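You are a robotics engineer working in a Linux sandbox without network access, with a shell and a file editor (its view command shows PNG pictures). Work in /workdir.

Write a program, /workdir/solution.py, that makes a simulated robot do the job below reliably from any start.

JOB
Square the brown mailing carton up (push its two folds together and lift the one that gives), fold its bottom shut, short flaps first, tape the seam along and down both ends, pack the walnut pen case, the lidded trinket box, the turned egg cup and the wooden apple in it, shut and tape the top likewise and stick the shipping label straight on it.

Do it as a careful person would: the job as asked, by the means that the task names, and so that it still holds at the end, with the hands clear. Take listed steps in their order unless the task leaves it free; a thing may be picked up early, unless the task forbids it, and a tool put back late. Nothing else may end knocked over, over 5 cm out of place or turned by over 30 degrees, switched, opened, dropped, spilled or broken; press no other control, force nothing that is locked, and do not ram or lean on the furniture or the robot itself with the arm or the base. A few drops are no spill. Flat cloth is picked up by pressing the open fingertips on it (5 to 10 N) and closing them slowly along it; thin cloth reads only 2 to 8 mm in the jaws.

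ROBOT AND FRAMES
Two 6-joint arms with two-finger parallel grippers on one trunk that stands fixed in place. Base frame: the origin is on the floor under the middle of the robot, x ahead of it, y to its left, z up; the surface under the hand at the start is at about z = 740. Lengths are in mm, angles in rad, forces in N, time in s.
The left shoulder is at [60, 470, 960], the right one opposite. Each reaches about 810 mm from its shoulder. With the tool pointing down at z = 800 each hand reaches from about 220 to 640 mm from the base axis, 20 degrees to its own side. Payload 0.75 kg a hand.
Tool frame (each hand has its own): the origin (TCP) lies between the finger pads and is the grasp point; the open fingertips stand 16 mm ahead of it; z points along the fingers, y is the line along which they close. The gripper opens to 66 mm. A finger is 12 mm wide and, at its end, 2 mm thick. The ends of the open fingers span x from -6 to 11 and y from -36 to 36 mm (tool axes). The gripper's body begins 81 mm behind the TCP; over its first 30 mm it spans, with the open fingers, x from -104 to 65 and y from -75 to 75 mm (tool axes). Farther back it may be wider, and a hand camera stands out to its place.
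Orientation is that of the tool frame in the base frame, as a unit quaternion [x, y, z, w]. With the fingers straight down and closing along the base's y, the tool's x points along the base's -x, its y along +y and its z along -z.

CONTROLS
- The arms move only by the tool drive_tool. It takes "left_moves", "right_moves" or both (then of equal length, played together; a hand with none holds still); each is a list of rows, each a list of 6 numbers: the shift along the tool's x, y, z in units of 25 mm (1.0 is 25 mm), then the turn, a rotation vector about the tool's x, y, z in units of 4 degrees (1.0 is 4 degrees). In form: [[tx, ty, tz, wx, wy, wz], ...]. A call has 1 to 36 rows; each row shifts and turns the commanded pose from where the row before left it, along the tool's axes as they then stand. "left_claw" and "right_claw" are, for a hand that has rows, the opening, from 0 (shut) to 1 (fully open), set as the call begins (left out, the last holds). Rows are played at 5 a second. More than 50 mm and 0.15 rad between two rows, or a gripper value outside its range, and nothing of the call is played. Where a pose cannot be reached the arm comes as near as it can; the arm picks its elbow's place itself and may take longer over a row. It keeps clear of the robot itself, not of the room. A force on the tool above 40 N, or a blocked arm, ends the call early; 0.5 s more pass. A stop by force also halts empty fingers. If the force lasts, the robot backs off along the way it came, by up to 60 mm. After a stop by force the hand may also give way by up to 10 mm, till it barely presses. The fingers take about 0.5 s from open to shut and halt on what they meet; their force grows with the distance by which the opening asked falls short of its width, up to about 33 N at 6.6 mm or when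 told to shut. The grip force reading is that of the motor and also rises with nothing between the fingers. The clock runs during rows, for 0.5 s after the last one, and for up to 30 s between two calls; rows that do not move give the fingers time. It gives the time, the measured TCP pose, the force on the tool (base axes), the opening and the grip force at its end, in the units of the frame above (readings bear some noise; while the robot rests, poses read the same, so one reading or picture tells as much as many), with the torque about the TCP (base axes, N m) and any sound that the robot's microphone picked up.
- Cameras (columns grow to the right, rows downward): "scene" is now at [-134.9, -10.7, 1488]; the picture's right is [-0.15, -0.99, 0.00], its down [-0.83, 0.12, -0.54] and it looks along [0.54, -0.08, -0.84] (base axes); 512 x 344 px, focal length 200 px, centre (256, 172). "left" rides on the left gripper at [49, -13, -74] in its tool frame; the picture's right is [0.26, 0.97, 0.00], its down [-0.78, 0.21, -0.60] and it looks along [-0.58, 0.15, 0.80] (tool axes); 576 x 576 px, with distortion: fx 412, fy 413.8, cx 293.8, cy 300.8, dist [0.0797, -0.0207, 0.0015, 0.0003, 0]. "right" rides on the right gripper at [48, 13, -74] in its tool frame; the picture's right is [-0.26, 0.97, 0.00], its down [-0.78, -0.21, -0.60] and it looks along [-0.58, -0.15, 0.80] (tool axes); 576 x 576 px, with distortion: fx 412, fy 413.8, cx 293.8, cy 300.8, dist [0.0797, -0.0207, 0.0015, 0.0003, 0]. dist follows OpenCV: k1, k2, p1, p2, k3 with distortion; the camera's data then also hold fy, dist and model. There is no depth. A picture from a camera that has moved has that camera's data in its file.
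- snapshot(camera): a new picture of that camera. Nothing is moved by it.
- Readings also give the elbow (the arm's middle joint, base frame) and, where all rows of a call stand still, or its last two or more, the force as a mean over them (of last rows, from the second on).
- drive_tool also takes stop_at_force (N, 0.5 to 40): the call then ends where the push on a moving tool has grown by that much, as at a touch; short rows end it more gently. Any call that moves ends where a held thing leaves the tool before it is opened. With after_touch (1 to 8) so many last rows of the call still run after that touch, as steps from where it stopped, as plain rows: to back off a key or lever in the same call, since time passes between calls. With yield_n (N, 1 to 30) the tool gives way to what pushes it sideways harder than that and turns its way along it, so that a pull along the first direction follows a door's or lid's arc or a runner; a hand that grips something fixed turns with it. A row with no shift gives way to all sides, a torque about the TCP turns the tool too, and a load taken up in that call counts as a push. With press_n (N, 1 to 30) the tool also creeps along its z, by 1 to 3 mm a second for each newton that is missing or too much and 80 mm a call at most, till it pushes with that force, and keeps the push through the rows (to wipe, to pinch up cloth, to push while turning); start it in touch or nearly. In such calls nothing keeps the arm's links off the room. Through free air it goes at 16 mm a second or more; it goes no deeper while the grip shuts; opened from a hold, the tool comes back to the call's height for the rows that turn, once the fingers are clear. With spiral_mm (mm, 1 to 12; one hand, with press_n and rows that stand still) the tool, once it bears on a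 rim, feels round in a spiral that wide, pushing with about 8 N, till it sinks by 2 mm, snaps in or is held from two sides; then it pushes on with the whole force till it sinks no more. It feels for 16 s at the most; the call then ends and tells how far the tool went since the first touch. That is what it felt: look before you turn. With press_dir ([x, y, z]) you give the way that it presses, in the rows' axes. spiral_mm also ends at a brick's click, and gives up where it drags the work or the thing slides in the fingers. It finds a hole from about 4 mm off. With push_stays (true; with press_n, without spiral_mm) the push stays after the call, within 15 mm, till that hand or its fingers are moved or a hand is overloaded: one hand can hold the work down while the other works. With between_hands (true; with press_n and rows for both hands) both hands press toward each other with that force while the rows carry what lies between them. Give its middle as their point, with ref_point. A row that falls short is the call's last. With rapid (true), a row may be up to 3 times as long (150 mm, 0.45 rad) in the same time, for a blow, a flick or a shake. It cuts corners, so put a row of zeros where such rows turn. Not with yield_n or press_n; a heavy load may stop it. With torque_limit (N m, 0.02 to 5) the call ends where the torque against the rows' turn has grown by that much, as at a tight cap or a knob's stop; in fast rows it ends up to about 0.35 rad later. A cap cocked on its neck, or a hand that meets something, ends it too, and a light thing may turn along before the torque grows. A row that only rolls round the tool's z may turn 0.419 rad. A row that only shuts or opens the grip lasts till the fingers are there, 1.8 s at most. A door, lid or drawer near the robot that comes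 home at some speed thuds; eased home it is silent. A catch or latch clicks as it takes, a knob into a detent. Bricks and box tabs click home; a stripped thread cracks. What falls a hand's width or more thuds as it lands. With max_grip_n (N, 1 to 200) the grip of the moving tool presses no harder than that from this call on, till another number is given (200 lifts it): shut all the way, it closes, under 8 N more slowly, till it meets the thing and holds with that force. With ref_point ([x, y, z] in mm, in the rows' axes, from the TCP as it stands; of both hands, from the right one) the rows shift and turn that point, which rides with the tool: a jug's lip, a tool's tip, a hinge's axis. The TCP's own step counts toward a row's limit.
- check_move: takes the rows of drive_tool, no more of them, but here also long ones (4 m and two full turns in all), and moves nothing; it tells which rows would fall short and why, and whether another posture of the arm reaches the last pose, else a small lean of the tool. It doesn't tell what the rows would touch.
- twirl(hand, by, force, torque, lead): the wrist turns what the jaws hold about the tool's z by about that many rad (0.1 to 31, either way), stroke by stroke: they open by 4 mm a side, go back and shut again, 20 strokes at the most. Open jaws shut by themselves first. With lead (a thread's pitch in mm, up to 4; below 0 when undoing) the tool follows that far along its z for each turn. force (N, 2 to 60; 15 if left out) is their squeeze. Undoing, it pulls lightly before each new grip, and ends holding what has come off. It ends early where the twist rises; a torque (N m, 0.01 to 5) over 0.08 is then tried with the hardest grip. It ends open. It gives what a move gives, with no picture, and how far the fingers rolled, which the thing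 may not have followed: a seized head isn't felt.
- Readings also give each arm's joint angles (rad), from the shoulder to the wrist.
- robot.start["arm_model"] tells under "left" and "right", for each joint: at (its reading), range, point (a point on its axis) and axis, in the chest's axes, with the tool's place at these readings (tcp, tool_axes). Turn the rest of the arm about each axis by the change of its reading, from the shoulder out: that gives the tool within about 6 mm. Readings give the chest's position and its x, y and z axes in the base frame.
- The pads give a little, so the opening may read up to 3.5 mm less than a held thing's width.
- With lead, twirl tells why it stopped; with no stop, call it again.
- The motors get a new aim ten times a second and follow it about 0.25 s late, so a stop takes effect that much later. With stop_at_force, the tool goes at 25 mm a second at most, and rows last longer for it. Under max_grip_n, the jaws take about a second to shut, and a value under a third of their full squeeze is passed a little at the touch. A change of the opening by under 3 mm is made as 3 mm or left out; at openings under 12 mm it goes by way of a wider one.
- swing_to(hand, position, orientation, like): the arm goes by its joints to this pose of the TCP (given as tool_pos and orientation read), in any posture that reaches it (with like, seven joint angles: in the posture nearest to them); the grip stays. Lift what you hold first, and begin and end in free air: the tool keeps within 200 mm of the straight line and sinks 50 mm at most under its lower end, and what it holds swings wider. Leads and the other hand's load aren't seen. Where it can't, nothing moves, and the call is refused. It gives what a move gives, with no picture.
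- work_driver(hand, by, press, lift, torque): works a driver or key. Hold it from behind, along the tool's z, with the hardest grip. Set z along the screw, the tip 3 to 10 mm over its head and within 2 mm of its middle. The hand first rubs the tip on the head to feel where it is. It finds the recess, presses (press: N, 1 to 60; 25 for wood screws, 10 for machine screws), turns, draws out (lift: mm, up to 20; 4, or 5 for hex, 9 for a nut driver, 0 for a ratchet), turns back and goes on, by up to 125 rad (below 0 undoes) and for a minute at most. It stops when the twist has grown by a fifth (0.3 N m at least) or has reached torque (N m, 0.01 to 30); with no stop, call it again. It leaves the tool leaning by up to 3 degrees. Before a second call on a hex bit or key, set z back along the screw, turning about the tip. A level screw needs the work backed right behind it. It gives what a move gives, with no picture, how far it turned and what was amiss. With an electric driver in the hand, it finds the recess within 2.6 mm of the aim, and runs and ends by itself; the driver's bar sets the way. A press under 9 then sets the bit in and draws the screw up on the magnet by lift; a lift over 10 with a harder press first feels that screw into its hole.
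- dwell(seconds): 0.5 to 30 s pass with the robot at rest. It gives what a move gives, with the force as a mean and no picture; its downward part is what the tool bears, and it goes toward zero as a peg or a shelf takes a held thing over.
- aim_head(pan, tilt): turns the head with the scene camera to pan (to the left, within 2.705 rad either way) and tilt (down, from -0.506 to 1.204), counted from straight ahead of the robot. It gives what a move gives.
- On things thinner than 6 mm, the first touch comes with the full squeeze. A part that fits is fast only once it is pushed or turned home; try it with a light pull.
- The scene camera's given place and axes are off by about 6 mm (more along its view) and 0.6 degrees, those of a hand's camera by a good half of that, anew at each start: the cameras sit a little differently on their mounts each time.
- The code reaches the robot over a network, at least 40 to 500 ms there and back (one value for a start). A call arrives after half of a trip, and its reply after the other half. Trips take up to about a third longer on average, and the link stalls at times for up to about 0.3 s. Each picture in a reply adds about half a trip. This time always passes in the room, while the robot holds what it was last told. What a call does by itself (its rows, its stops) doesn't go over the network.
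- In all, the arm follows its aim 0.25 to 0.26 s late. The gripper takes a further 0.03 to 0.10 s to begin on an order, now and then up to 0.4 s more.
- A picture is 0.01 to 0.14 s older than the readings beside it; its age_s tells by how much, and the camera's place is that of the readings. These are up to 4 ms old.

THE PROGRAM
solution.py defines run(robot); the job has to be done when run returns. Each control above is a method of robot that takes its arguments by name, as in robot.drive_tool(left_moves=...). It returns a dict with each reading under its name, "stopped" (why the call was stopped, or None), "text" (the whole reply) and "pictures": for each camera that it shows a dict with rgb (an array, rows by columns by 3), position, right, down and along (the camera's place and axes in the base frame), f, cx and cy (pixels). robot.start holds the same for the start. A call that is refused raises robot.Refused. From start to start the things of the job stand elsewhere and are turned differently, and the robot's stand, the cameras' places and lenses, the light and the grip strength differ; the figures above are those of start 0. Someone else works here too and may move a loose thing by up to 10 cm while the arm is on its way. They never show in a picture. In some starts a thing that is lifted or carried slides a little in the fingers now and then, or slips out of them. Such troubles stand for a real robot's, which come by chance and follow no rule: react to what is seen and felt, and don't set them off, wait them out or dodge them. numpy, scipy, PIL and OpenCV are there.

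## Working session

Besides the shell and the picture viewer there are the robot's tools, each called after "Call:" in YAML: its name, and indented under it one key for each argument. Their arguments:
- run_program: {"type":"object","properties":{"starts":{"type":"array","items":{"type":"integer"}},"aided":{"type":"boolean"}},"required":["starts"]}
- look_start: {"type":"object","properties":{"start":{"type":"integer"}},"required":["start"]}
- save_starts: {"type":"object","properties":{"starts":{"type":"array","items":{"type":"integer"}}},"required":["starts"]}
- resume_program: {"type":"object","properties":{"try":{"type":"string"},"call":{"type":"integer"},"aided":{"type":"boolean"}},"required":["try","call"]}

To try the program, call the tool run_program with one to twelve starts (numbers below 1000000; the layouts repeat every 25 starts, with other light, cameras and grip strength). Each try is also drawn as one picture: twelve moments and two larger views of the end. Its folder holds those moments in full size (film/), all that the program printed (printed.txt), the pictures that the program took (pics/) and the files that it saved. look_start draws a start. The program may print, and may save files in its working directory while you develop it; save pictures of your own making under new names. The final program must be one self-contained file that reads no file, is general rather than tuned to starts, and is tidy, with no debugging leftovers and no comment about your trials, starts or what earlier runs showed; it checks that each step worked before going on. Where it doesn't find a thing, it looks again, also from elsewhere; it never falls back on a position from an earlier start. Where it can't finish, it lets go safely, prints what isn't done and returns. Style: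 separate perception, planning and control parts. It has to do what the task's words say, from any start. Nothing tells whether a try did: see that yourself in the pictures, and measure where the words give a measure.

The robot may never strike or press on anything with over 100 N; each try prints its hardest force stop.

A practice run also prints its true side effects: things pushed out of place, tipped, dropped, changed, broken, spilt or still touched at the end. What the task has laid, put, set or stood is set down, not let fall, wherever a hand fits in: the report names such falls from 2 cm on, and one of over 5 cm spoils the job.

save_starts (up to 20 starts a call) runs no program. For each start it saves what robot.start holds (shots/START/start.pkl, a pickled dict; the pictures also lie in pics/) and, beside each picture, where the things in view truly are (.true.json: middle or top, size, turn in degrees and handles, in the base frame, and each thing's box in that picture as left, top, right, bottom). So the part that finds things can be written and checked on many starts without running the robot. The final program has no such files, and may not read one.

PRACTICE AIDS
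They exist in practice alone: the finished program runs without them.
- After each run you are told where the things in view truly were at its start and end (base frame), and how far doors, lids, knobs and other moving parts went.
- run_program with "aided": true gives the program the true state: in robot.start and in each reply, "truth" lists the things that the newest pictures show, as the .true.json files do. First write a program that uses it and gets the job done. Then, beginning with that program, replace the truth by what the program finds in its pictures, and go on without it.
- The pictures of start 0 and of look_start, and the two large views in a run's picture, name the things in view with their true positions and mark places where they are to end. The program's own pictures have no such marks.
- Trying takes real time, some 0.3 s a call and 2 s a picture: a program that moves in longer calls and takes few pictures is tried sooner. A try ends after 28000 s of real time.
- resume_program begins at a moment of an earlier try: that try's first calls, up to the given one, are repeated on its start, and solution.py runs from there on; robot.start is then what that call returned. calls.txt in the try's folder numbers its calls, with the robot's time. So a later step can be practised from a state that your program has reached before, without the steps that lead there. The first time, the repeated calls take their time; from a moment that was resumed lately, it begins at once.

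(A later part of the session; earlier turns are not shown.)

```bash
cd /workdir && cat src/10_geometry.py src/20_arm.py src/25_things.py
```

```text
"""Sets up a flat mailing carton, packs it, tapes it and labels it with two light arms.

Parts, in this order: geometry, arm model, perception, planning, control, the job.
Lengths are in mm and angles in rad unless a name says degrees.
"""
import itertools

import cv2
import numpy as np
from scipy.spatial.distance import cdist
from scipy.spatial.transform import Rotation

# ======================================================================================
# Geometry
# ======================================================================================

X, Y, Z = np.eye(3)
TABLE = 740.0
DEG = np.pi / 180


class Failed(Exception):
    """A step could not be done, or its check did not pass."""


def unit(v):
    v = np.asarray(v, float)
    return v / np.linalg.norm(v)


def rx(a):
    c, s = np.cos(a), np.sin(a)
    return np.array([[1, 0, 0], [0, c, -s], [0, s, c]])


def ry(a):
    c, s = np.cos(a), np.sin(a)
    return np.array([[c, 0, s], [0, 1, 0], [-s, 0, c]])


def rz(a):
    c, s = np.cos(a), np.sin(a)
    return np.array([[c, -s, 0], [s, c, 0], [0, 0, 1]])


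def turn(vector):
    return cv2.Rodrigues(np.asarray(vector, float))[0]


def turn_vector(matrix):
    return Rotation.from_matrix(matrix).as_rotvec()


def wrap(angle, period=2 * np.pi):
    return (angle + period / 2) % period - period / 2


def axes(z, x):
    """The rotation whose z axis is z and whose x axis is as near to x as can be."""
    z = unit(z)
    x = unit(x - z * np.dot(x, z))
    return np.column_stack([x, np.cross(z, x), z])


class Pose:
    """A place p and a rotation R. pose @ other chains poses, pose(points) maps points."""

    def __init__(self, p=(0, 0, 0), R=np.eye(3)):
        self.p = np.array(p, float)
        self.R = np.array(R, float)

    def __matmul__(self, other):
        return Pose(self.p + self.R @ other.p, self.R @ other.R)

    def __call__(self, points):
        return np.asarray(points, float) @ self.R.T + self.p

    def inverse(self):
        return Pose(-self.R.T @ self.p, self.R.T)

    def shifted(self, shift):
        return Pose(self.p + shift, self.R)

    def backed(self, distance):
        """The pose drawn back along its own z axis."""
        return self.shifted(-distance * self.R[:, 2])

    def turned(self, vector, about):
        R = turn(vector)
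        return Pose(about + R @ (self.p - about), R @ self.R)

    def toward(self, other, share):
        return Pose(self.p + (other.p - self.p) * share,
                    self.R @ turn(turn_vector(self.R.T @ other.R) * share))

    def apart(self, other):
        """Distance and angle to another pose."""
        cosine = (np.sum(self.R * other.R) - 1) / 2
        return np.linalg.norm(other.p - self.p), np.arccos(np.clip(cosine, -1, 1))

    @property
    def yaw(self):
        return np.arctan2(self.R[1, 0], self.R[0, 0])


def on_table(x, y, yaw=0.0):
    return Pose([x, y, TABLE], rz(yaw))


CORNER_SIGNS = np.array(list(itertools.product((-1.0, 1.0), repeat=3)))
BOX_EDGES = [(i, j) for i in range(8) for j in range(i + 1, 8) if i ^ j in (1, 2, 4)]


def box_corners(pose, size):
    return pose(CORNER_SIGNS * np.asarray(size) / 2)


# ======================================================================================
# Arm model
# ======================================================================================

HANDS = ("left", "right")
JOINT_RANGE = np.array([[-3.054, 3.054], [-1.815, 1.221], [0.035, 3.106],
                        [-3.054, 3.054], [-1.832, 2.199], [-3.054, 3.054]])
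JOINT_STIFFNESS = np.array([70.0, 450.0, 400.0, 60.0, 120.0, 14.0])    # N m / rad
UPPER_ARM = np.array([60.0, 0.0, 300.0])
FOREARM = 300.0
WRIST_TO_TCP = 199.7
FINGERTIP = 16.0
FULL_GAP = 66.0
FINGER = np.array([[x, y, z] for z, xs, ys in ((18, (-3, 11), (-2, 4)), (-20, (-15, 22), (0, 17)),
                                               (-50, (-28, 32), (2, 32))) for x in xs for y in ys], float)
TOOL_AXES = ry(np.pi / 2)
CAMERA_MOUNT = {"left": Pose([48.6, -13, -74.2], turn(np.array([-31.17, -23.98, 72.42]) * DEG)),
                "right": Pose([48.6, 13, -74.2], turn(np.array([-25.65, -33.32, 100.8]) * DEG))}


def other_wrist(q):
    """The joint angles that give the same tool pose with the wrist bent the other way."""
    return np.array([*q[:3], wrap(q[3] + np.pi), -q[4], wrap(q[5] + np.pi)])


class Arm:
    """Kinematics of one arm, with the errors of its joint readings and camera mount."""

    def __init__(self, name):
        self.name = name
        self.side = 1.0 if name == "right" else -1.0
        self.shoulder = np.array([60.0, -470.0 * self.side, 960.0])
        self.errors = np.zeros(12)    # six joint offsets, then the camera's shift and turn

    @property
    def offsets(self):
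        return self.errors[:6]

    @property
    def mount(self):
        nominal = CAMERA_MOUNT[self.name]
        return Pose(nominal.p + self.errors[6:9], turn(self.errors[9:]) @ nominal.R)

    def chain(self, q):
        """The tool's pose, and a point on and the direction of each joint's axis."""
        s = self.side
        waist = rz(s * q[0])
        elbow = self.shoulder + waist @ ry(q[1]) @ UPPER_ARM
        fore = waist @ ry(q[1] + q[2] - np.pi / 2)
        wrist = elbow + FOREARM * fore[:, 0]
        hand = fore @ rx(s * q[3]) @ ry(q[4])
        tool = Pose(wrist + WRIST_TO_TCP * hand[:, 0], hand @ rx(s * q[5]) @ TOOL_AXES)
        points = np.array([self.shoulder, self.shoulder, elbow, wrist, wrist, wrist])
        directions = np.array([s * Z, waist[:, 1], waist[:, 1], s * fore[:, 0], hand[:, 1],
                               s * hand[:, 0]])
        return tool, points, directions

    def tool(self, q):
        return self.chain(q)[0]

    def joints(self, pose, near=None):
        """Joint angles for a tool pose (None if too far), nearest to the given ones."""
        s = self.side
        wrist = pose.p - WRIST_TO_TCP * pose.R[:, 2] - self.shoulder
        out, upper = np.hypot(wrist[0], wrist[1]), np.linalg.norm(UPPER_ARM)
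        cosine = (wrist @ wrist - upper ** 2 - FOREARM ** 2) / (2 * upper * FOREARM)
        if abs(cosine) > 1:
            return None
        bend, crook = np.arccos(cosine), np.arctan2(UPPER_ARM[0], UPPER_ARM[2])
        waist = np.arctan2(wrist[1], wrist[0])
        lift = (np.arctan2(out, wrist[2]) - crook
                - np.arctan2(FOREARM * np.sin(bend), upper + FOREARM * cosine))
        M = (rz(waist) @ ry(lift + bend + crook - np.pi / 2)).T @ pose.R @ TOOL_AXES.T
        q = np.array([s * waist, lift, bend + crook, s * np.arctan2(M[1, 0], -M[2, 0]),
                      np.arccos(np.clip(M[0, 0], -1, 1)), s * np.arctan2(M[0, 1], M[0, 2])])
        return q if near is None else min(q, other_wrist(q), key=lambda q: np.abs(q - near)[3:].sum())

    def may_reach(self, point):
        return np.linalg.norm(point - self.shoulder) < 800

    def spare(self, q):
        """How far the joints are from their limits and from the stretched arm."""
        if q is None:
            return -1.0
        motor = q - self.offsets
        return min(np.min(motor - JOINT_RANGE[:, 0]), np.min(JOINT_RANGE[:, 1] - motor),
                   (motor[2] - 0.35) / 2)

    def torques(self, q, force, point):
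        """Joint torques (N m) that go with a force at a point."""
        _, points, directions = self.chain(q)
        return np.sum(np.cross(point - points, force) * directions, axis=1) / 1000

    def stiffness(self, q, point):
        """The matrix that gives the force (N) that shifts a point on the tool (mm)."""
        _, points, directions = self.chain(q)
        J = np.cross(directions, point - points)
        return np.linalg.inv(J.T @ (J / JOINT_STIFFNESS[:, None]) / 1000)

    def friction_lag(self, q, sense):
        """By how much the joints rest off their command after moving in the given sense."""
        tool, points, _ = self.chain(q)
        outward = rz(self.side * q[0])[:, 0]
        reach = (np.array([points[2], points[3], tool.p]) - self.shoulder) @ outward / 1000
        load = reach @ [8.3, 8.9, 3.6]
        middle = np.array([0, 0.07 * load, 0.0, 0, 0.1, 0])
        half = np.array([0.15, 0.25 + 0.08 * abs(load), 0.48, 0.25, 0.2, 0.15])
        return (middle - half * sense) * DEG


# ======================================================================================
# Models of the things
# ======================================================================================

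LONG, SHORT, HEIGHT, FLAP, CARD = 210.0, 140.0, 101.0, 71.0, 3.4
SQUARE = np.pi / 2


class Block:
    """A box-shaped solid: its middle's pose, its size and the radius of its upright edges."""

    def __init__(self, pose, size, rounding=0.0):
        self.pose, self.size, self.rounding = pose, np.array(size, float), rounding

    @property
    def corners(self):
        return box_corners(self.pose, self.size)

    @property
    def skin(self):
        """Points all round its sides."""
        half = self.size / 2
        angles = np.linspace(0, 2 * np.pi, 13)[:-1]
        core = np.array([[x, y] for x in np.linspace(-1, 1, 7) for y in np.linspace(-1, 1, 7)
                         if max(abs(x), abs(y)) == 1]) * (half[:2] - self.rounding)
        ring = self.rounding * np.column_stack([np.cos(angles), np.sin(angles)])
        rim = np.unique(np.round((core[:, None] + ring).reshape(-1, 2)), axis=0)
        return self.pose([[x, y, z] for x, y in rim for z in (-half[2], 0, half[2])])

    def placed(self, pose):
        return Block(pose @ self.pose, self.size, self.rounding)


def block(low, high, rounding=0.0):
    low, high = np.array(low, float), np.array(high, float)
    return Block(Pose((low + high) / 2), high - low, rounding)


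class Carton:
    """The carton. Its frame lies in the tube's middle, x along the long walls and z toward the
    end that is worked on. Walls 0 to 3 face -y, +x, +y and -x. lean is the short walls' angle
    to x; flaps holds the inward angles of the four flaps at the +z end, then at the other."""

    def __init__(self, pose, lean=SQUARE, flaps=None):
        self.pose, self.lean = pose, lean
        self.flaps = np.zeros((2, 4)) if flaps is None else np.array(flaps, float)

    def placed(self, pose):
        return Carton(pose, self.lean, self.flaps)

    def wall(self, k):
        """The middle of a wall's inner face: x along the wall, y into the carton."""
        middle = (X * LONG / 2 if k % 2 else -rz(self.lean)[:, 0] * SHORT / 2) * (1 if k < 2 else -1)
        return self.pose @ Pose(middle, rz((self.lean if k % 2 else 0) + np.pi * (k // 2)))

    def hinge(self, k, end=0):
        """The middle of a flap's crease: x along it, y into the carton, z out of the tube."""
        return (self.wall(k) @ Pose(R=ry(np.pi * end))
                @ Pose([0, -CARD / 2, HEIGHT / 2 - 3.6 * (k % 2)]))

    def flap(self, k, end=0, angle=None):
        """As hinge, but with z along the flap."""
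        return self.hinge(k, end) @ Pose(R=rx(-(self.flaps[end, k] if angle is None else angle)))

    def blocks(self, without=()):
        """The walls and flaps, without the given flaps of the end that is worked on."""
        parts = []
        for k, width in enumerate((LONG, SHORT) * 2):
            tall = HEIGHT / 2 - 3.6 * (k % 2)
            wall = block([-width / 2 - 1, -CARD, -tall], [width / 2 + 1, 0, tall])
            sheet = block([2.5 - width / 2, -CARD / 2, 0], [width / 2 - 2.5, CARD / 2, FLAP + 0.3])
            parts.append(wall.placed(self.wall(k)))
            parts += [sheet.placed(self.flap(k, end)) for end in (0, 1) if end or k not in without]
        return parts

    def boxes(self, without=()):
        return np.array([part.corners for part in self.blocks(without)])

    def resting(self):
        """The carton moved up or down onto the table."""
        low = self.boxes(without=range(4))[..., 2].min()
        return self.placed(self.pose.shifted(Z * (TABLE - low)))

    def folded(self, degrees):
        """The carton with the flaps of the end that is worked on at these angles."""
        return Carton(self.pose, self.lean, [np.ones(4) * degrees * DEG, self.flaps[1]])

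    @property
    def place(self):
        """Where a lying carton lies, as lying_carton takes it."""
        return on_table(*self.wall(0).p[:2], self.pose.yaw)

    def over(self):
        """The same carton, with the other end as the one that is worked on."""
        return Carton(self.pose @ Pose(R=rx(np.pi)), np.pi - self.lean, self.flaps[::-1, [2, 1, 0, 3]])


def lying_carton(place, lean):
    """The carton on its front wall, with the bottom as the end that is worked on. place lies
    under that wall's middle, with x from the left fold to the right one and y to the top."""
    middle = [np.cos(lean) * SHORT / 2, 0, np.sin(lean) * SHORT / 2 + CARD]
    return Carton(place @ Pose(middle, rx(np.pi / 2)), lean)


FLAT_LEAN = 2 * DEG
FLAT_BOXES = lying_carton(Pose(), FLAT_LEAN).boxes()
FLAT_MIDDLE = np.array([SHORT / 2, 0, 5])
LID, FLOOR, END = HEIGHT / 2 + CARD / 2, 1.5 * CARD - HEIGHT / 2, LONG / 2 + CARD    # of the shut carton


def lathe(profile, x=0.0, y=0.0):
    """Points on a round solid, from (radius, height) pairs."""
    angles = np.arange(20) * np.pi / 10
    return np.array([[x + r * np.cos(a), y + r * np.sin(a), z] for r, z in profile for a in angles])


class Thing:
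    """A loose thing, in a frame that lies on the table under its middle: the blocks that it
    fills, and what it looks like as {colour: convex solids}. symmetry is the least turn that
    leaves it the same (0 if round). It is gripped along its y, where it is width wide, at
    height hold and depth behind the fingertips."""

    def __init__(self, blocks, looks, symmetry=0.0, width=0.0, hold=0.0, depth=0.0):
        self.blocks, self.looks, self.symmetry = blocks, looks, symmetry
        self.width, self.hold, self.depth = width, hold, depth
        self.skin = np.concatenate([part.skin for part in blocks])

    def blocks_at(self, pose):
        return [part.placed(pose) for part in self.blocks]


def round_item(width, height, colour, profiles, hold, depth):
    return Thing([block([-width / 2, -width / 2, 0], [width / 2, width / 2, height], width / 2)],
                 {colour: [lathe(profile) for profile in profiles]}, 0.0, width, hold, depth)


def blocks_of(things, without=()):
    """The blocks of things ({name: pose})."""
    return [part for name, pose in things.items() if name not in without for part in THINGS[name].blocks_at(pose)]


PEN_CASE = block([-72, -20, 0], [72, 20, 26])
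LABEL, FEEDER_TOP = block([-50, -30, -0.2], [50, 30, 0]), 75.0
HANDLE = block([-153, -27, 15], [-24, -6, 43])
ROLLER, ROLLER_RADIUS = np.array([141.5, -50.7, 29.0]), 12.0
THINGS = {
    "tape gun": Thing([block([-154, -28, 13], [-20, -5, 45]), block([-19, -46, 0], [91, 64, 56], 54),
                       block([60, -63, 0], [154, -20, 56])],
                      {"red": [HANDLE.corners, lathe([(37, 53)], 36, 9.5)],
                       "tape": [lathe([(54, 5), (54, 53)], 36, 9.5)]}, 2 * np.pi, 21),
    "label": Thing([block([-27, -61, 0], [94, 61, FEEDER_TOP]), LABEL.placed(Pose(Z * FEEDER_TOP))],
                   {"white": [LABEL.corners + Z * FEEDER_TOP]}, 2 * np.pi),
    "trinket box": round_item(52, 43, "purple", [[(25, 0), (26, 27), (23, 34), (4, 43)]], 22, 9),
    "apple": round_item(54, 41, "orange", [[(13, 0), (23, 7), (27, 19), (24, 31), (15, 38)]], 19, 8),
    "pen case": Thing([PEN_CASE], {"walnut": [PEN_CASE.corners]}, np.pi, 40, 19, 8),
    "egg cup": round_item(44, 42, "pale", [[(19, 0), (19, 4), (8, 14)], [(8, 12), (18, 24), (22, 42)]], 39, 13)}
ITEMS = ("pen case", "trinket box", "egg cup", "apple")
GUN = THINGS["tape gun"]

TABLE_TOP = block([-400, -1500, 600], [1500, 1500, TABLE])
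PLATFORM = block([-400, -800, 770], [186, 800, 826])      # what the robot's shoulders stand on


def backdrop(things):
    """The room behind the farthest of the things, where the board with the instructions stands."""
    front = max([560.0] + [part.corners[:, 0].max() for part in blocks_of(things)]) + 45
    return block([front, -900, TABLE], [1100, 900, 1050])
```

```bash
cd /workdir && cat src/30_camera.py src/32_calibration.py src/34_finding.py
```

```text
# ======================================================================================
# Perception: cameras and outlines
# ======================================================================================


class View:
    """A picture with the pose of its camera (x right, y down, z along the view). gains balance
    the camera's colours; hidden marks the pixels that aren't to be trusted."""

    def __init__(self, picture, hand=None, motor=None, gains=1.0):
        self.rgb = np.asarray(picture["rgb"])
        self.hand, self.motor = hand, motor
        u, _, v = np.linalg.svd(np.column_stack([picture[k] for k in ("right", "down", "along")]))
        self.pose = Pose(picture["position"], u @ v)
        self.focal = np.array([picture["f"], picture.get("fy", picture["f"])], float)
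        self.centre = np.array([picture["cx"], picture["cy"]]) - 0.5
        self.dist = np.array(picture.get("dist", np.zeros(5)), float)
        self.size = np.array(self.rgb.shape[1::-1])
        self.hidden = np.zeros(self.rgb.shape[:2], np.uint8)
        self.balance(gains)

    def balance(self, gains):
        self.smooth = cv2.GaussianBlur((self.rgb * gains).astype(np.float32), (0, 0), 0.7)
        red, green, blue = cv2.split(self.smooth)
        total = red + green + blue + 20
        self.warmth, self.greenness = (red - blue) / total, (green - (red + blue) / 2) / total
        self.brightness = total / 395

    def likeness(self, colour):
        """An image that is positive where the picture has that colour."""
        warm, green, bright = self.warmth, self.greenness, self.brightness
        return {"card": lambda: (warm - 0.075) / 0.1,
                "table": lambda: -(warm + 0.02) / 0.04,
                "red": lambda: np.minimum((-green - 0.07) / 0.08, (warm - 0.14) / 0.1),
                "tape": lambda: np.minimum((warm - 0.24) / 0.08, (green + 0.3) / 0.1),
                "purple": lambda: np.minimum((-green - 0.04) / 0.04, (0.2 - warm) / 0.06),
                "orange": lambda: np.minimum((warm - 0.15) / 0.1, (green + 0.08) / 0.04),
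                "walnut": lambda: np.minimum((warm - 0.05) / 0.08, (green + 0.05) / 0.03),
                "pale": lambda: np.minimum.reduce([(warm - 0.06) / 0.05, (0.22 - warm) / 0.05,
                                                   (green + 0.02) / 0.03]),
                "white": lambda: np.minimum((bright - 1.15) / 0.5, (0.1 - warm) / 0.05)}[colour]()

    def hide(self, balls):
        """Marks what balls (x, y, z, radius) cover as hidden."""
        local = (balls[:, :3] - self.pose.p) @ self.pose.R
        distance = np.linalg.norm(local, axis=1)
        ahead = local[:, 2] > 0.35 * distance
        radii = self.focal[0] * balls[ahead, 3] * distance[ahead] / local[ahead, 2] ** 2 + 2
        for pixel, radius in zip(self.project(balls[ahead, :3]), radii):
            cv2.circle(self.hidden, tuple(np.round(pixel).astype(int).tolist()), int(radius), 1, -1)

    def hide_fingers(self, tool, gap):
        """Marks the fingers of the hand that carries the camera as hidden."""
        for side in (-1, 1):
            pixels = self.project(tool((FINGER + Y * gap / 2) * [1, side, 1]))
            self.hidden |= filled(self.hidden.shape, [pixels])

    def project(self, points, pose=None):
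        pose = pose or self.pose
        local = (np.asarray(points, float) - pose.p) @ pose.R
        xy = np.clip(local[..., :2] / np.maximum(local[..., 2:], 1.0), -3, 3)
        x, y = xy[..., 0], xy[..., 1]
        k1, k2, p1, p2, _ = self.dist
        r = np.minimum(x * x + y * y, 2.0)
        gain = 1 + k1 * r + k2 * r * r
        bent = np.stack([x * gain + 2 * p1 * x * y + p2 * (r + 2 * x * x),
                         y * gain + p1 * (r + 2 * y * y) + 2 * p2 * x * y], axis=-1)
        return bent * self.focal + self.centre

    def rays(self, pixels):
        pixels = np.asarray(pixels, float)
        flat = ((pixels - self.centre) / self.focal).reshape(-1, 1, 2)
        xy = cv2.undistortPoints(flat, np.eye(3), self.dist).reshape(pixels.shape)
        return np.concatenate([xy, np.ones_like(xy[..., :1])], axis=-1) @ self.pose.R.T

    def at_height(self, pixels, z):
        rays = self.rays(pixels)
        return self.pose.p + rays * ((z - self.pose.p[2]) / rays[..., 2:])

    def holds(self, pixels, margin=0):
        return np.all((pixels >= margin) & (pixels <= self.size - 1 - margin), axis=-1)

    def sample(self, image, pixels):
        pixels = np.asarray(pixels, np.float32)
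        grid = pixels.reshape(-1, 1, 2) if pixels.ndim == 2 else pixels
        values = cv2.remap(image, grid, None, cv2.INTER_LINEAR, borderMode=cv2.BORDER_REPLICATE)
        return values[:, 0] if pixels.ndim == 2 else values

    def covered(self, solids):
        """The mask of the pixels that convex solids (arrays of points) cover."""
        ahead = [points for points in solids if np.min((points - self.pose.p) @ self.pose.R[:, 2]) > 20]
        return filled(self.hidden.shape, map(self.project, ahead))

    def from_above(self, image, z, low, high, cell):
        """The image as it lies on the plane at height z, rows along x, and where it is seen."""
        x, y = np.meshgrid(np.arange(low[0], high[0], cell), np.arange(low[1], high[1], cell),
                           indexing="ij")
        points = np.stack([x, y, np.full_like(x, z)], axis=-1)
        pixels = self.project(points)
        seen = self.holds(pixels) & ((points - self.pose.p) @ self.pose.R[:, 2] > 20)
        return self.sample(image, pixels), seen & (self.sample(self.hidden, pixels) == 0)


def filled(shape, point_sets):
    """A mask with the convex hull of each set of pixels filled."""
    mask = np.zeros(shape, np.uint8)
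    for pixels in point_sets:
        cv2.fillConvexPoly(mask, cv2.convexHull(np.round(pixels * 8).astype(np.int32)), 1, shift=3)
    return mask


class Outline:
    """Points on the common outline of convex solids in one view, and where the picture has
    them. Points that are hidden, or that lie in the mask avoid, are left out."""

    def __init__(self, view, solids, avoid=0):
        self.view, corners, rows, middles = view, np.concatenate(solids), [], []
        step, first = 2.5 if view.hand is None else 7.0, 0
        for points in solids:
            local = (points - view.pose.p) @ view.pose.R
            if local[:, 2].min() > 20:
                flat = (local[:, :2] / local[:, 2:] * view.focal).astype(np.float32)
                hull = cv2.convexHull(flat, returnPoints=False).ravel()
                for i, j in zip(hull, np.roll(hull, 1)):
                    count = min(int(np.linalg.norm(flat[j] - flat[i]) / step + 0.75), 60)
                    rows += [(first + i, first + j, (n + 0.5) / count) for n in range(count)]
                    middles += [points.mean(axis=0)] * count
            first += len(points)
        self.rows = np.array(rows).reshape(-1, 3)
        self.pixels = self.normals = np.zeros((0, 2))
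        if rows:
            points = self.points(solids)
            self.pixels = view.project(points)
            ahead = points + 0.01 * np.subtract(*corners[self.rows[:, :2].astype(int).T])
            normals = (view.project(ahead) - self.pixels)[:, ::-1] * [1, -1]
            normals *= np.sign(np.sum((self.pixels - view.project(middles)) * normals, axis=1))[:, None]
            self.normals = normals / (np.linalg.norm(normals, axis=1)[:, None] + 1e-9)
            taken = view.covered([thickened(points) for points in solids]) | view.hidden | avoid
            free = view.holds(self.pixels, 4)
            for distance in (1.7, 0.6 * step + 1, step + 1):
                free &= view.sample(taken, np.round(self.pixels + distance * self.normals)) == 0
            self.keep(free)
        self.expected = len(self.rows)

    def keep(self, chosen):
        self.rows, self.pixels = self.rows[chosen], self.pixels[chosen]
        self.normals = self.normals[chosen]

    def points(self, solids):
        corners, share = np.concatenate(solids), self.rows[:, 2:]
        first, second = self.rows[:, :2].astype(int).T
        return corners[first] * (1 - share) + corners[second] * share

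    def snap(self, image, reach, inside=0.0, outside=0.0):
        """Moves each point to the image's step within reach; drops those that have none."""
        if len(self.rows):
            self.pixels, found = find_steps(self.view, image, self.pixels, self.normals, reach,
                                            inside, outside)
            self.keep(found)
        return self

    def misses(self, solids, camera=None):
        gap = self.view.project(self.points(solids), camera) - self.pixels
        return np.sum(gap * self.normals, axis=1)


def thickened(points):
    """A box's corners with more points along its edges, which the lens bends."""
    if len(points) != 8:
        return points
    first, second = points[np.array(BOX_EDGES).T]
    return np.concatenate([first + (second - first) * share for share in np.linspace(0, 1, 4)])


def find_steps(view, image, pixels, normals, reach, inside, outside):
    """Along each normal, the steepest fall from above inside to below outside."""
    pace = 0.25 if view.hand is None else 0.5
    steps = np.arange(-reach - 8 * pace, reach + 8.01 * pace, pace)
    values = view.sample(image, pixels[:, None] + steps[None, :, None] * normals[:, None])
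    fall = values[:, 6:-10] - values[:, 10:-6]
    score = np.where((values[:, :-16] > inside) & (values[:, 16:] < outside), fall, 0)
    best, each = score.argmax(axis=1), np.arange(len(pixels))
    found = (score[each, best] > 0.15) & (best > 0) & (best < fall.shape[1] - 1)
    best = np.clip(best, 1, fall.shape[1] - 2)
    before, at, after = (fall[each, best + k] for k in (-1, 0, 1))
    fine = np.clip(0.5 * (before - after) / np.minimum(before - 2 * at + after, -1e-6), -1, 1)
    return pixels + normals * (steps[8:-8][best] + pace * fine)[:, None], found


def robust_fit(misses, start, spread, scale, centre=None, rounds=4):
    """Gauss-Newton fit that discounts misses beyond scale, with a prior of the given spread."""
    x, spread = np.array(start, float), np.asarray(spread, float)
    centre = x.copy() if centre is None else centre
    for _ in range(rounds):
        r = misses(x)
        J = np.column_stack([(misses(x + 1e-3 * step) - r) * 1e3 for step in np.diag(spread)])
        weight = 1 / (1 + (r / scale) ** 2)
        information = J.T @ (J * weight[:, None]) + np.eye(len(x)) * 4
        x -= spread * np.linalg.solve(information, J.T @ (r * weight) + 4 * (x - centre) / spread)
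    return x, 2 * spread * np.sqrt(np.diag(np.linalg.inv(information)))


# ======================================================================================
# Perception: the cameras' and the arms' errors, as measured against the flat carton
# ======================================================================================

CARD_COLOUR = np.array([161.0, 127.0, 87.5])


def colour_gains(views, flat):
    """The gains that give the flat carton its known colour in a camera's views."""
    spots = flat([[x, y, 8] for x in range(-80, 221, 20) for y in range(-100, 101, 20)])
    colours = []
    for view in views:
        pixels = view.project(spots)
        pixels = pixels[view.holds(pixels) & (view.sample(view.hidden, pixels) == 0)]
        if len(pixels):
            colours.append(view.sample(view.rgb.astype(np.float32), pixels))
    return CARD_COLOUR / np.median(np.concatenate(colours), axis=0)


def head_error(view, flat):
    """The head camera's true pose, relative to the one that it is said to have."""
    said, boxes, x = view.pose, flat(FLAT_BOXES), np.zeros(6)

    def error(x):
        return Pose(x[:3], turn(x[3:]))

    for reach in (7, 4, 2, 2):
        outline = Outline(view, boxes).snap(view.likeness("card"), reach)
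        x, _ = robust_fit(lambda x: outline.misses(boxes, said @ error(x)), x,
                          [5, 5, 6] + [0.6 * DEG] * 3, reach / 4, np.zeros(6))
        view.pose = said @ error(x)
    return error(x)


def lock_on(view, boxes):
    """The boxes' outline in a view whose camera may be off by some degrees, or None."""
    guess = view.pose
    x, spread = np.zeros(6), np.array([15.0] * 3 + [0.06] * 3)

    def camera(x):
        return Pose(guess.p + x[:3], turn(x[3:]) @ guess.R)

    for reach in (70, 50, 30, 15, 8, 4, 3):
        outline = Outline(view, boxes).snap(view.likeness("card"), reach, -0.15, -1.1)
        if len(outline.rows) < 40:
            break
        x, _ = robust_fit(lambda x: outline.misses(boxes, camera(x)), x, spread, reach / 4,
                          np.zeros(6))
        view.pose = camera(x)
    view.pose = guess
    if len(outline.rows) < 60 or np.median(np.abs(outline.misses(boxes, camera(x)))) > 0.7:
        return None
    return outline


ERROR_SPREAD = np.r_[np.array([1.0, 0.5, 0.5, 3.0, 1.0, 4.0]) * DEG, [4.0] * 3, [0.3 * DEG] * 3]


class Fingertips:
    """The outline of a hand's open fingertips in its own camera, which tells how that is mounted."""

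    EDGES = (([-0.8, 33, 16], [8.4, 33, 16]), ([8.4, 33, 16], [15.9, 33, -4]),
             ([-0.8, 32.6, 16], [-7.8, 34.4, -4]))

    def __init__(self, views):
        self.view, self.hand = views[0], views[0].hand
        ends = np.array([np.array(edge) * [1, side, 1] for side in (-1, 1) for edge in self.EDGES])
        shares = np.linspace(0.15, 0.85, 9)[None, :, None]
        self.points = (ends[:, :1] * (1 - shares) + ends[:, 1:] * shares).reshape(-1, 3)
        ahead = self.points + 0.01 * np.repeat(ends[:, 1] - ends[:, 0], 9, axis=0)
        inner = self.points * [0, 1.1, 1] + [4, 0, -8]
        brightest = np.max([view.smooth.max(axis=2) for view in views], axis=0)
        probe = Arm(self.hand)
        core = self.view.project([[4, -40, -6], [4, 40, -6]], probe.mount)
        level = np.median(self.view.sample(brightest, core))
        dark = np.clip(1 - (brightest - level) / (0.45 * level + 10), -1, 1).astype(np.float32)

        def misses(mount_errors):
            probe.errors[6:] = mount_errors
            return self.misses(probe)

        for reach in (28, 16, 8, 4, 3):
            pixels = self.view.project(self.points, probe.mount)
            along = self.view.project(ahead, probe.mount) - pixels
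            normals = along[:, ::-1] * [1, -1] / np.linalg.norm(along, axis=1)[:, None]
            outward = pixels - self.view.project(inner, probe.mount)
            self.normals = normals * np.sign(np.sum(outward * normals, axis=1))[:, None]
            self.pixels, self.found = find_steps(self.view, dark, pixels, self.normals, reach, 0.3, -0.2)
            misses(robust_fit(misses, probe.errors[6:], ERROR_SPREAD[6:], reach / 4, np.zeros(6))[0])

    def misses(self, arm):
        gap = self.view.project(self.points, arm.mount) - self.pixels
        return np.sum(gap * self.normals, axis=1) * self.found


def calibrate(arms, outlines, fingertips, carton):
    """Fits both arms' errors and the flat carton's pose to outlines from the hand cameras.
    Returns that pose and each outline's median miss in pixels."""

    def each(x):
        arms["left"].errors, arms["right"].errors = x[:12], x[12:24]
        boxes = on_table(*x[24:])(FLAT_BOXES)
        return ([o.misses(boxes, camera_pose(arms[o.view.hand], o.view.motor)) for o in outlines]
                + [tips.misses(arms[tips.hand]) for tips in fingertips])

    x = np.r_[arms["left"].errors, arms["right"].errors, carton.p[:2], carton.yaw]
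    centre, spread = np.r_[np.zeros(24), x[24:]], np.r_[ERROR_SPREAD, ERROR_SPREAD, 30, 30, 0.1]
    for scale in (30, 4, 1):
        x, _ = robust_fit(lambda x: np.concatenate(each(x)), x, spread, scale, centre, rounds=2)
    return on_table(*x[24:]), [np.median(np.abs(miss)) for miss in each(x)]


def camera_pose(arm, motor):
    return arm.tool(motor + arm.offsets) @ arm.mount


# ======================================================================================
# Perception: finding things
# ======================================================================================

WORK_AREA = np.array([[120.0, -850.0], [760.0, 520.0]])


def placed_looks(looks, pose):
    return {colour: [pose(points) for points in solids] for colour, solids in looks.items()}


def search(view, looks, guess, yaws, area, avoid, least_seen=0.6):
    """The pose, of those that differ from guess by a shift within area and a turn about the
    vertical by one of yaws, at which looks match the picture best; and how well (up to 1).
    What is hidden doesn't count against a pose, as long as the share least_seen is in view."""
    points = guess(np.concatenate(sum(looks.values(), [])))
    z, extent = points[:, 2].mean(), np.linalg.norm(points - guess.p, axis=1).max()
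    cell = np.clip(extent / 30, 2.0, 5.0)
    half = int((1.5 * extent + 20) / cell)
    low, high = np.array(area[0]) - half * cell, np.array(area[1]) + half * cell
    blocked, seen = view.from_above(avoid, z, low, high, cell)
    seen = np.float32(seen & (blocked == 0))
    layers = {colour: seen * view.from_above(np.clip(2 * view.likeness(colour), -1, 1), z, low, high, cell)[0]
              for colour in looks}
    rim, best = np.ones((2 * int(9 / cell) + 1,) * 2, np.uint8), (-1.0, guess)
    for yaw in yaws:
        pose, match, weights = Pose(guess.p, rz(yaw) @ guess.R), 0, 0
        for colour, solids in placed_looks(looks, pose).items():
            rays = [points - view.pose.p for points in solids]
            shadows = [view.pose.p + ray * (z - view.pose.p[2]) / np.minimum(ray[:, 2:], -1) for ray in rays]
            inside = filled((2 * half + 1,) * 2, [(s - guess.p)[:, 1::-1] / cell + half for s in shadows])
            around = cv2.dilate(inside, rim, iterations=2) - cv2.dilate(inside, np.ones((3, 3)))
            kernel = np.float32(inside / max(inside.sum(), 1) - around / max(around.sum(), 1)) / 2 / len(looks)
            match, weights = match + cv2.matchTemplate(layers[colour], kernel, cv2.TM_CCORR), weights + abs(kernel)
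        match /= np.maximum(cv2.matchTemplate(seen, weights, cv2.TM_CCORR), least_seen) ** 0.7
        peak = np.unravel_index(match.argmax(), match.shape)
        if match[peak] > best[0]:
            best = (match[peak], Pose([*(area[0] + cell * np.array(peak)), guess.p[2]], pose.R))
    return best[1], best[0]


def fit_outlines(views, model, start, spread, slack, others=()):
    """Fits the numbers x, of which model(x) gives looks, to the views. slack (mm) is how far
    the first guess may be off; others are solids whose neighbourhood is left out. Returns x,
    its uncertainty, and the share of the expected outline that was found in place."""
    x, avoid = np.array(start, float), [view.covered(others) for view in views]
    images = [{colour: view.likeness(colour) for colour in model(x)} for view in views]
    for reach in (slack, slack / 2, slack / 4, 0):
        looks, outlines = model(x), []
        middle = np.concatenate(sum(looks.values(), [])).mean(axis=0)
        for view, image, mask in zip(views, images, avoid):
            pixels = reach * view.focal[0] / np.linalg.norm(middle - view.pose.p) + (4 if view.hand else 1.5)
            noise = max(pixels / 4, 1.5 if view.hand else 0.5)
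            outlines += [(Outline(view, solids, mask).snap(image[colour], pixels), colour, noise)
                         for colour, solids in looks.items()]

        def misses(x):
            looks = model(x)
            return np.concatenate([o.misses(looks[colour]) / noise for o, colour, noise in outlines])

        x, error = robust_fit(misses, x, spread, 1.0, np.array(start, float), rounds=3)
    expected = sum(outline.expected for outline, _, _ in outlines)
    return x, error, np.sum(np.abs(misses(x)) < 2) / max(expected, 8)


def near(pose, distance):
    return pose.p[:2] + [[-distance], [distance]]


def find_on_table(views, looks, symmetry, guess=None, others=(), facing=0.0):
    """The pose of something that stands on the table, or None. It is sought near guess, if
    that is given, else all over the table, turned by at most a right angle from facing."""
    view, step = views[0], 6 * DEG
    if guess is None:
        yaws = np.arange(-SQUARE, SQUARE, step) if symmetry else [0.0]
        guess, area = on_table(450, -150, facing), WORK_AREA
    else:
        yaws = np.arange(-8, 9) * step if symmetry else [0.0]
        area = near(guess, 130)
    avoid = view.covered(others)
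    least_seen = 0.8 if area is WORK_AREA else 0.4
    pose, _ = search(view, looks, guess, yaws, area, avoid, least_seen)
    pose, match = search(view, looks, pose, np.arange(-2, 3) * step / 2 if symmetry else [0.0],
                         near(pose, 20), avoid, least_seen)
    if match < 0.4:
        return None
    x, error, found = fit_outlines(views, lambda x: placed_looks(looks, on_table(*x)), [*pose.p[:2], pose.yaw],
                                   [15, 15, 0.15 if symmetry else 1e-6], 8, others)
    if found > 0.4 and max(error[:2]) < 5:
        return on_table(*x)
    return pose if match > 0.6 else None


def fit_carton(views, carton, others=(), loose=(), slack=16.0):
    """The carton as the views show it, near the given one, or None. Of its flaps, the loose
    ones may stand at other angles, and so may its walls as long as neither end is shut."""

    def changed(x):
        flaps = carton.flaps.copy()
        flaps[0, list(loose)] = x[4:]
        return Carton(Pose([*x[:2], carton.pose.p[2]], rz(x[2]) @ carton.pose.R), x[3], flaps).resting()

    start = np.r_[carton.pose.p[:2], 0, carton.lean, carton.flaps[0, list(loose)]]
    shears = carton.lean > 2 * FLAT_LEAN and carton.flaps[:, 0].max() < 80 * DEG
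    spread = [slack, slack, 0.15, 0.008 * slack if shears else 1e-6] + [0.3] * len(loose)
    x, error, found = fit_outlines(views, lambda x: {"card": list(changed(x).boxes())}, start, spread,
                                   slack, others)
    return changed(x) if found > 0.55 and max(error[:2]) < 4 else None


def find_carton(view, carton, others=()):
    """The carton, shaped and resting like the given one but up to a hand's length from it."""
    looks = {"card": list(carton.placed(Pose()).boxes())}
    pose, match = search(view, looks, carton.pose, np.arange(-8, 9) * 5 * DEG, near(carton.pose, 150),
                         view.covered(others))
    return carton.placed(pose) if match > 0.4 else None


def find_table(view):
    """The corners (x, y) of the blue table top."""
    low, cell = np.array([100.0, -1000.0]), 8.0
    layer, seen = view.from_above(view.likeness("table"), TABLE, low, [900, 700], cell)
    blue = cv2.morphologyEx(((layer > 0) & seen).astype(np.uint8), cv2.MORPH_OPEN, np.ones((3, 3)))
    count, labels, stats, _ = cv2.connectedComponentsWithStats(blue)
    large = [k for k in range(1, count) if stats[k, cv2.CC_STAT_AREA] > 0.15 * stats[1:, cv2.CC_STAT_AREA].max()]
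    if not large:
        raise Failed("the table isn't to be seen")
    return cv2.boxPoints(cv2.minAreaRect((low + cell * np.argwhere(np.isin(labels, large))).astype(np.float32)))


def taped_share(view, carton, points):
    """The share of those points on the carton's seam that the view shows to be more orange than
    the card on both sides, or None if it shows too few of them."""
    pixels = view.project(carton.pose(np.array(points)[:, None] + np.outer([-9, 9, -46, 46], Y)))
    seen = np.all(view.holds(pixels) & (view.sample(view.hidden, pixels) == 0), axis=1)
    warmth = view.sample(view.warmth, pixels)[seen]
    if seen.mean() < 0.5:
        return None
    return np.mean(warmth[:, :2].min(axis=1) > warmth[:, 2:].mean(axis=1) + 0.03)
```

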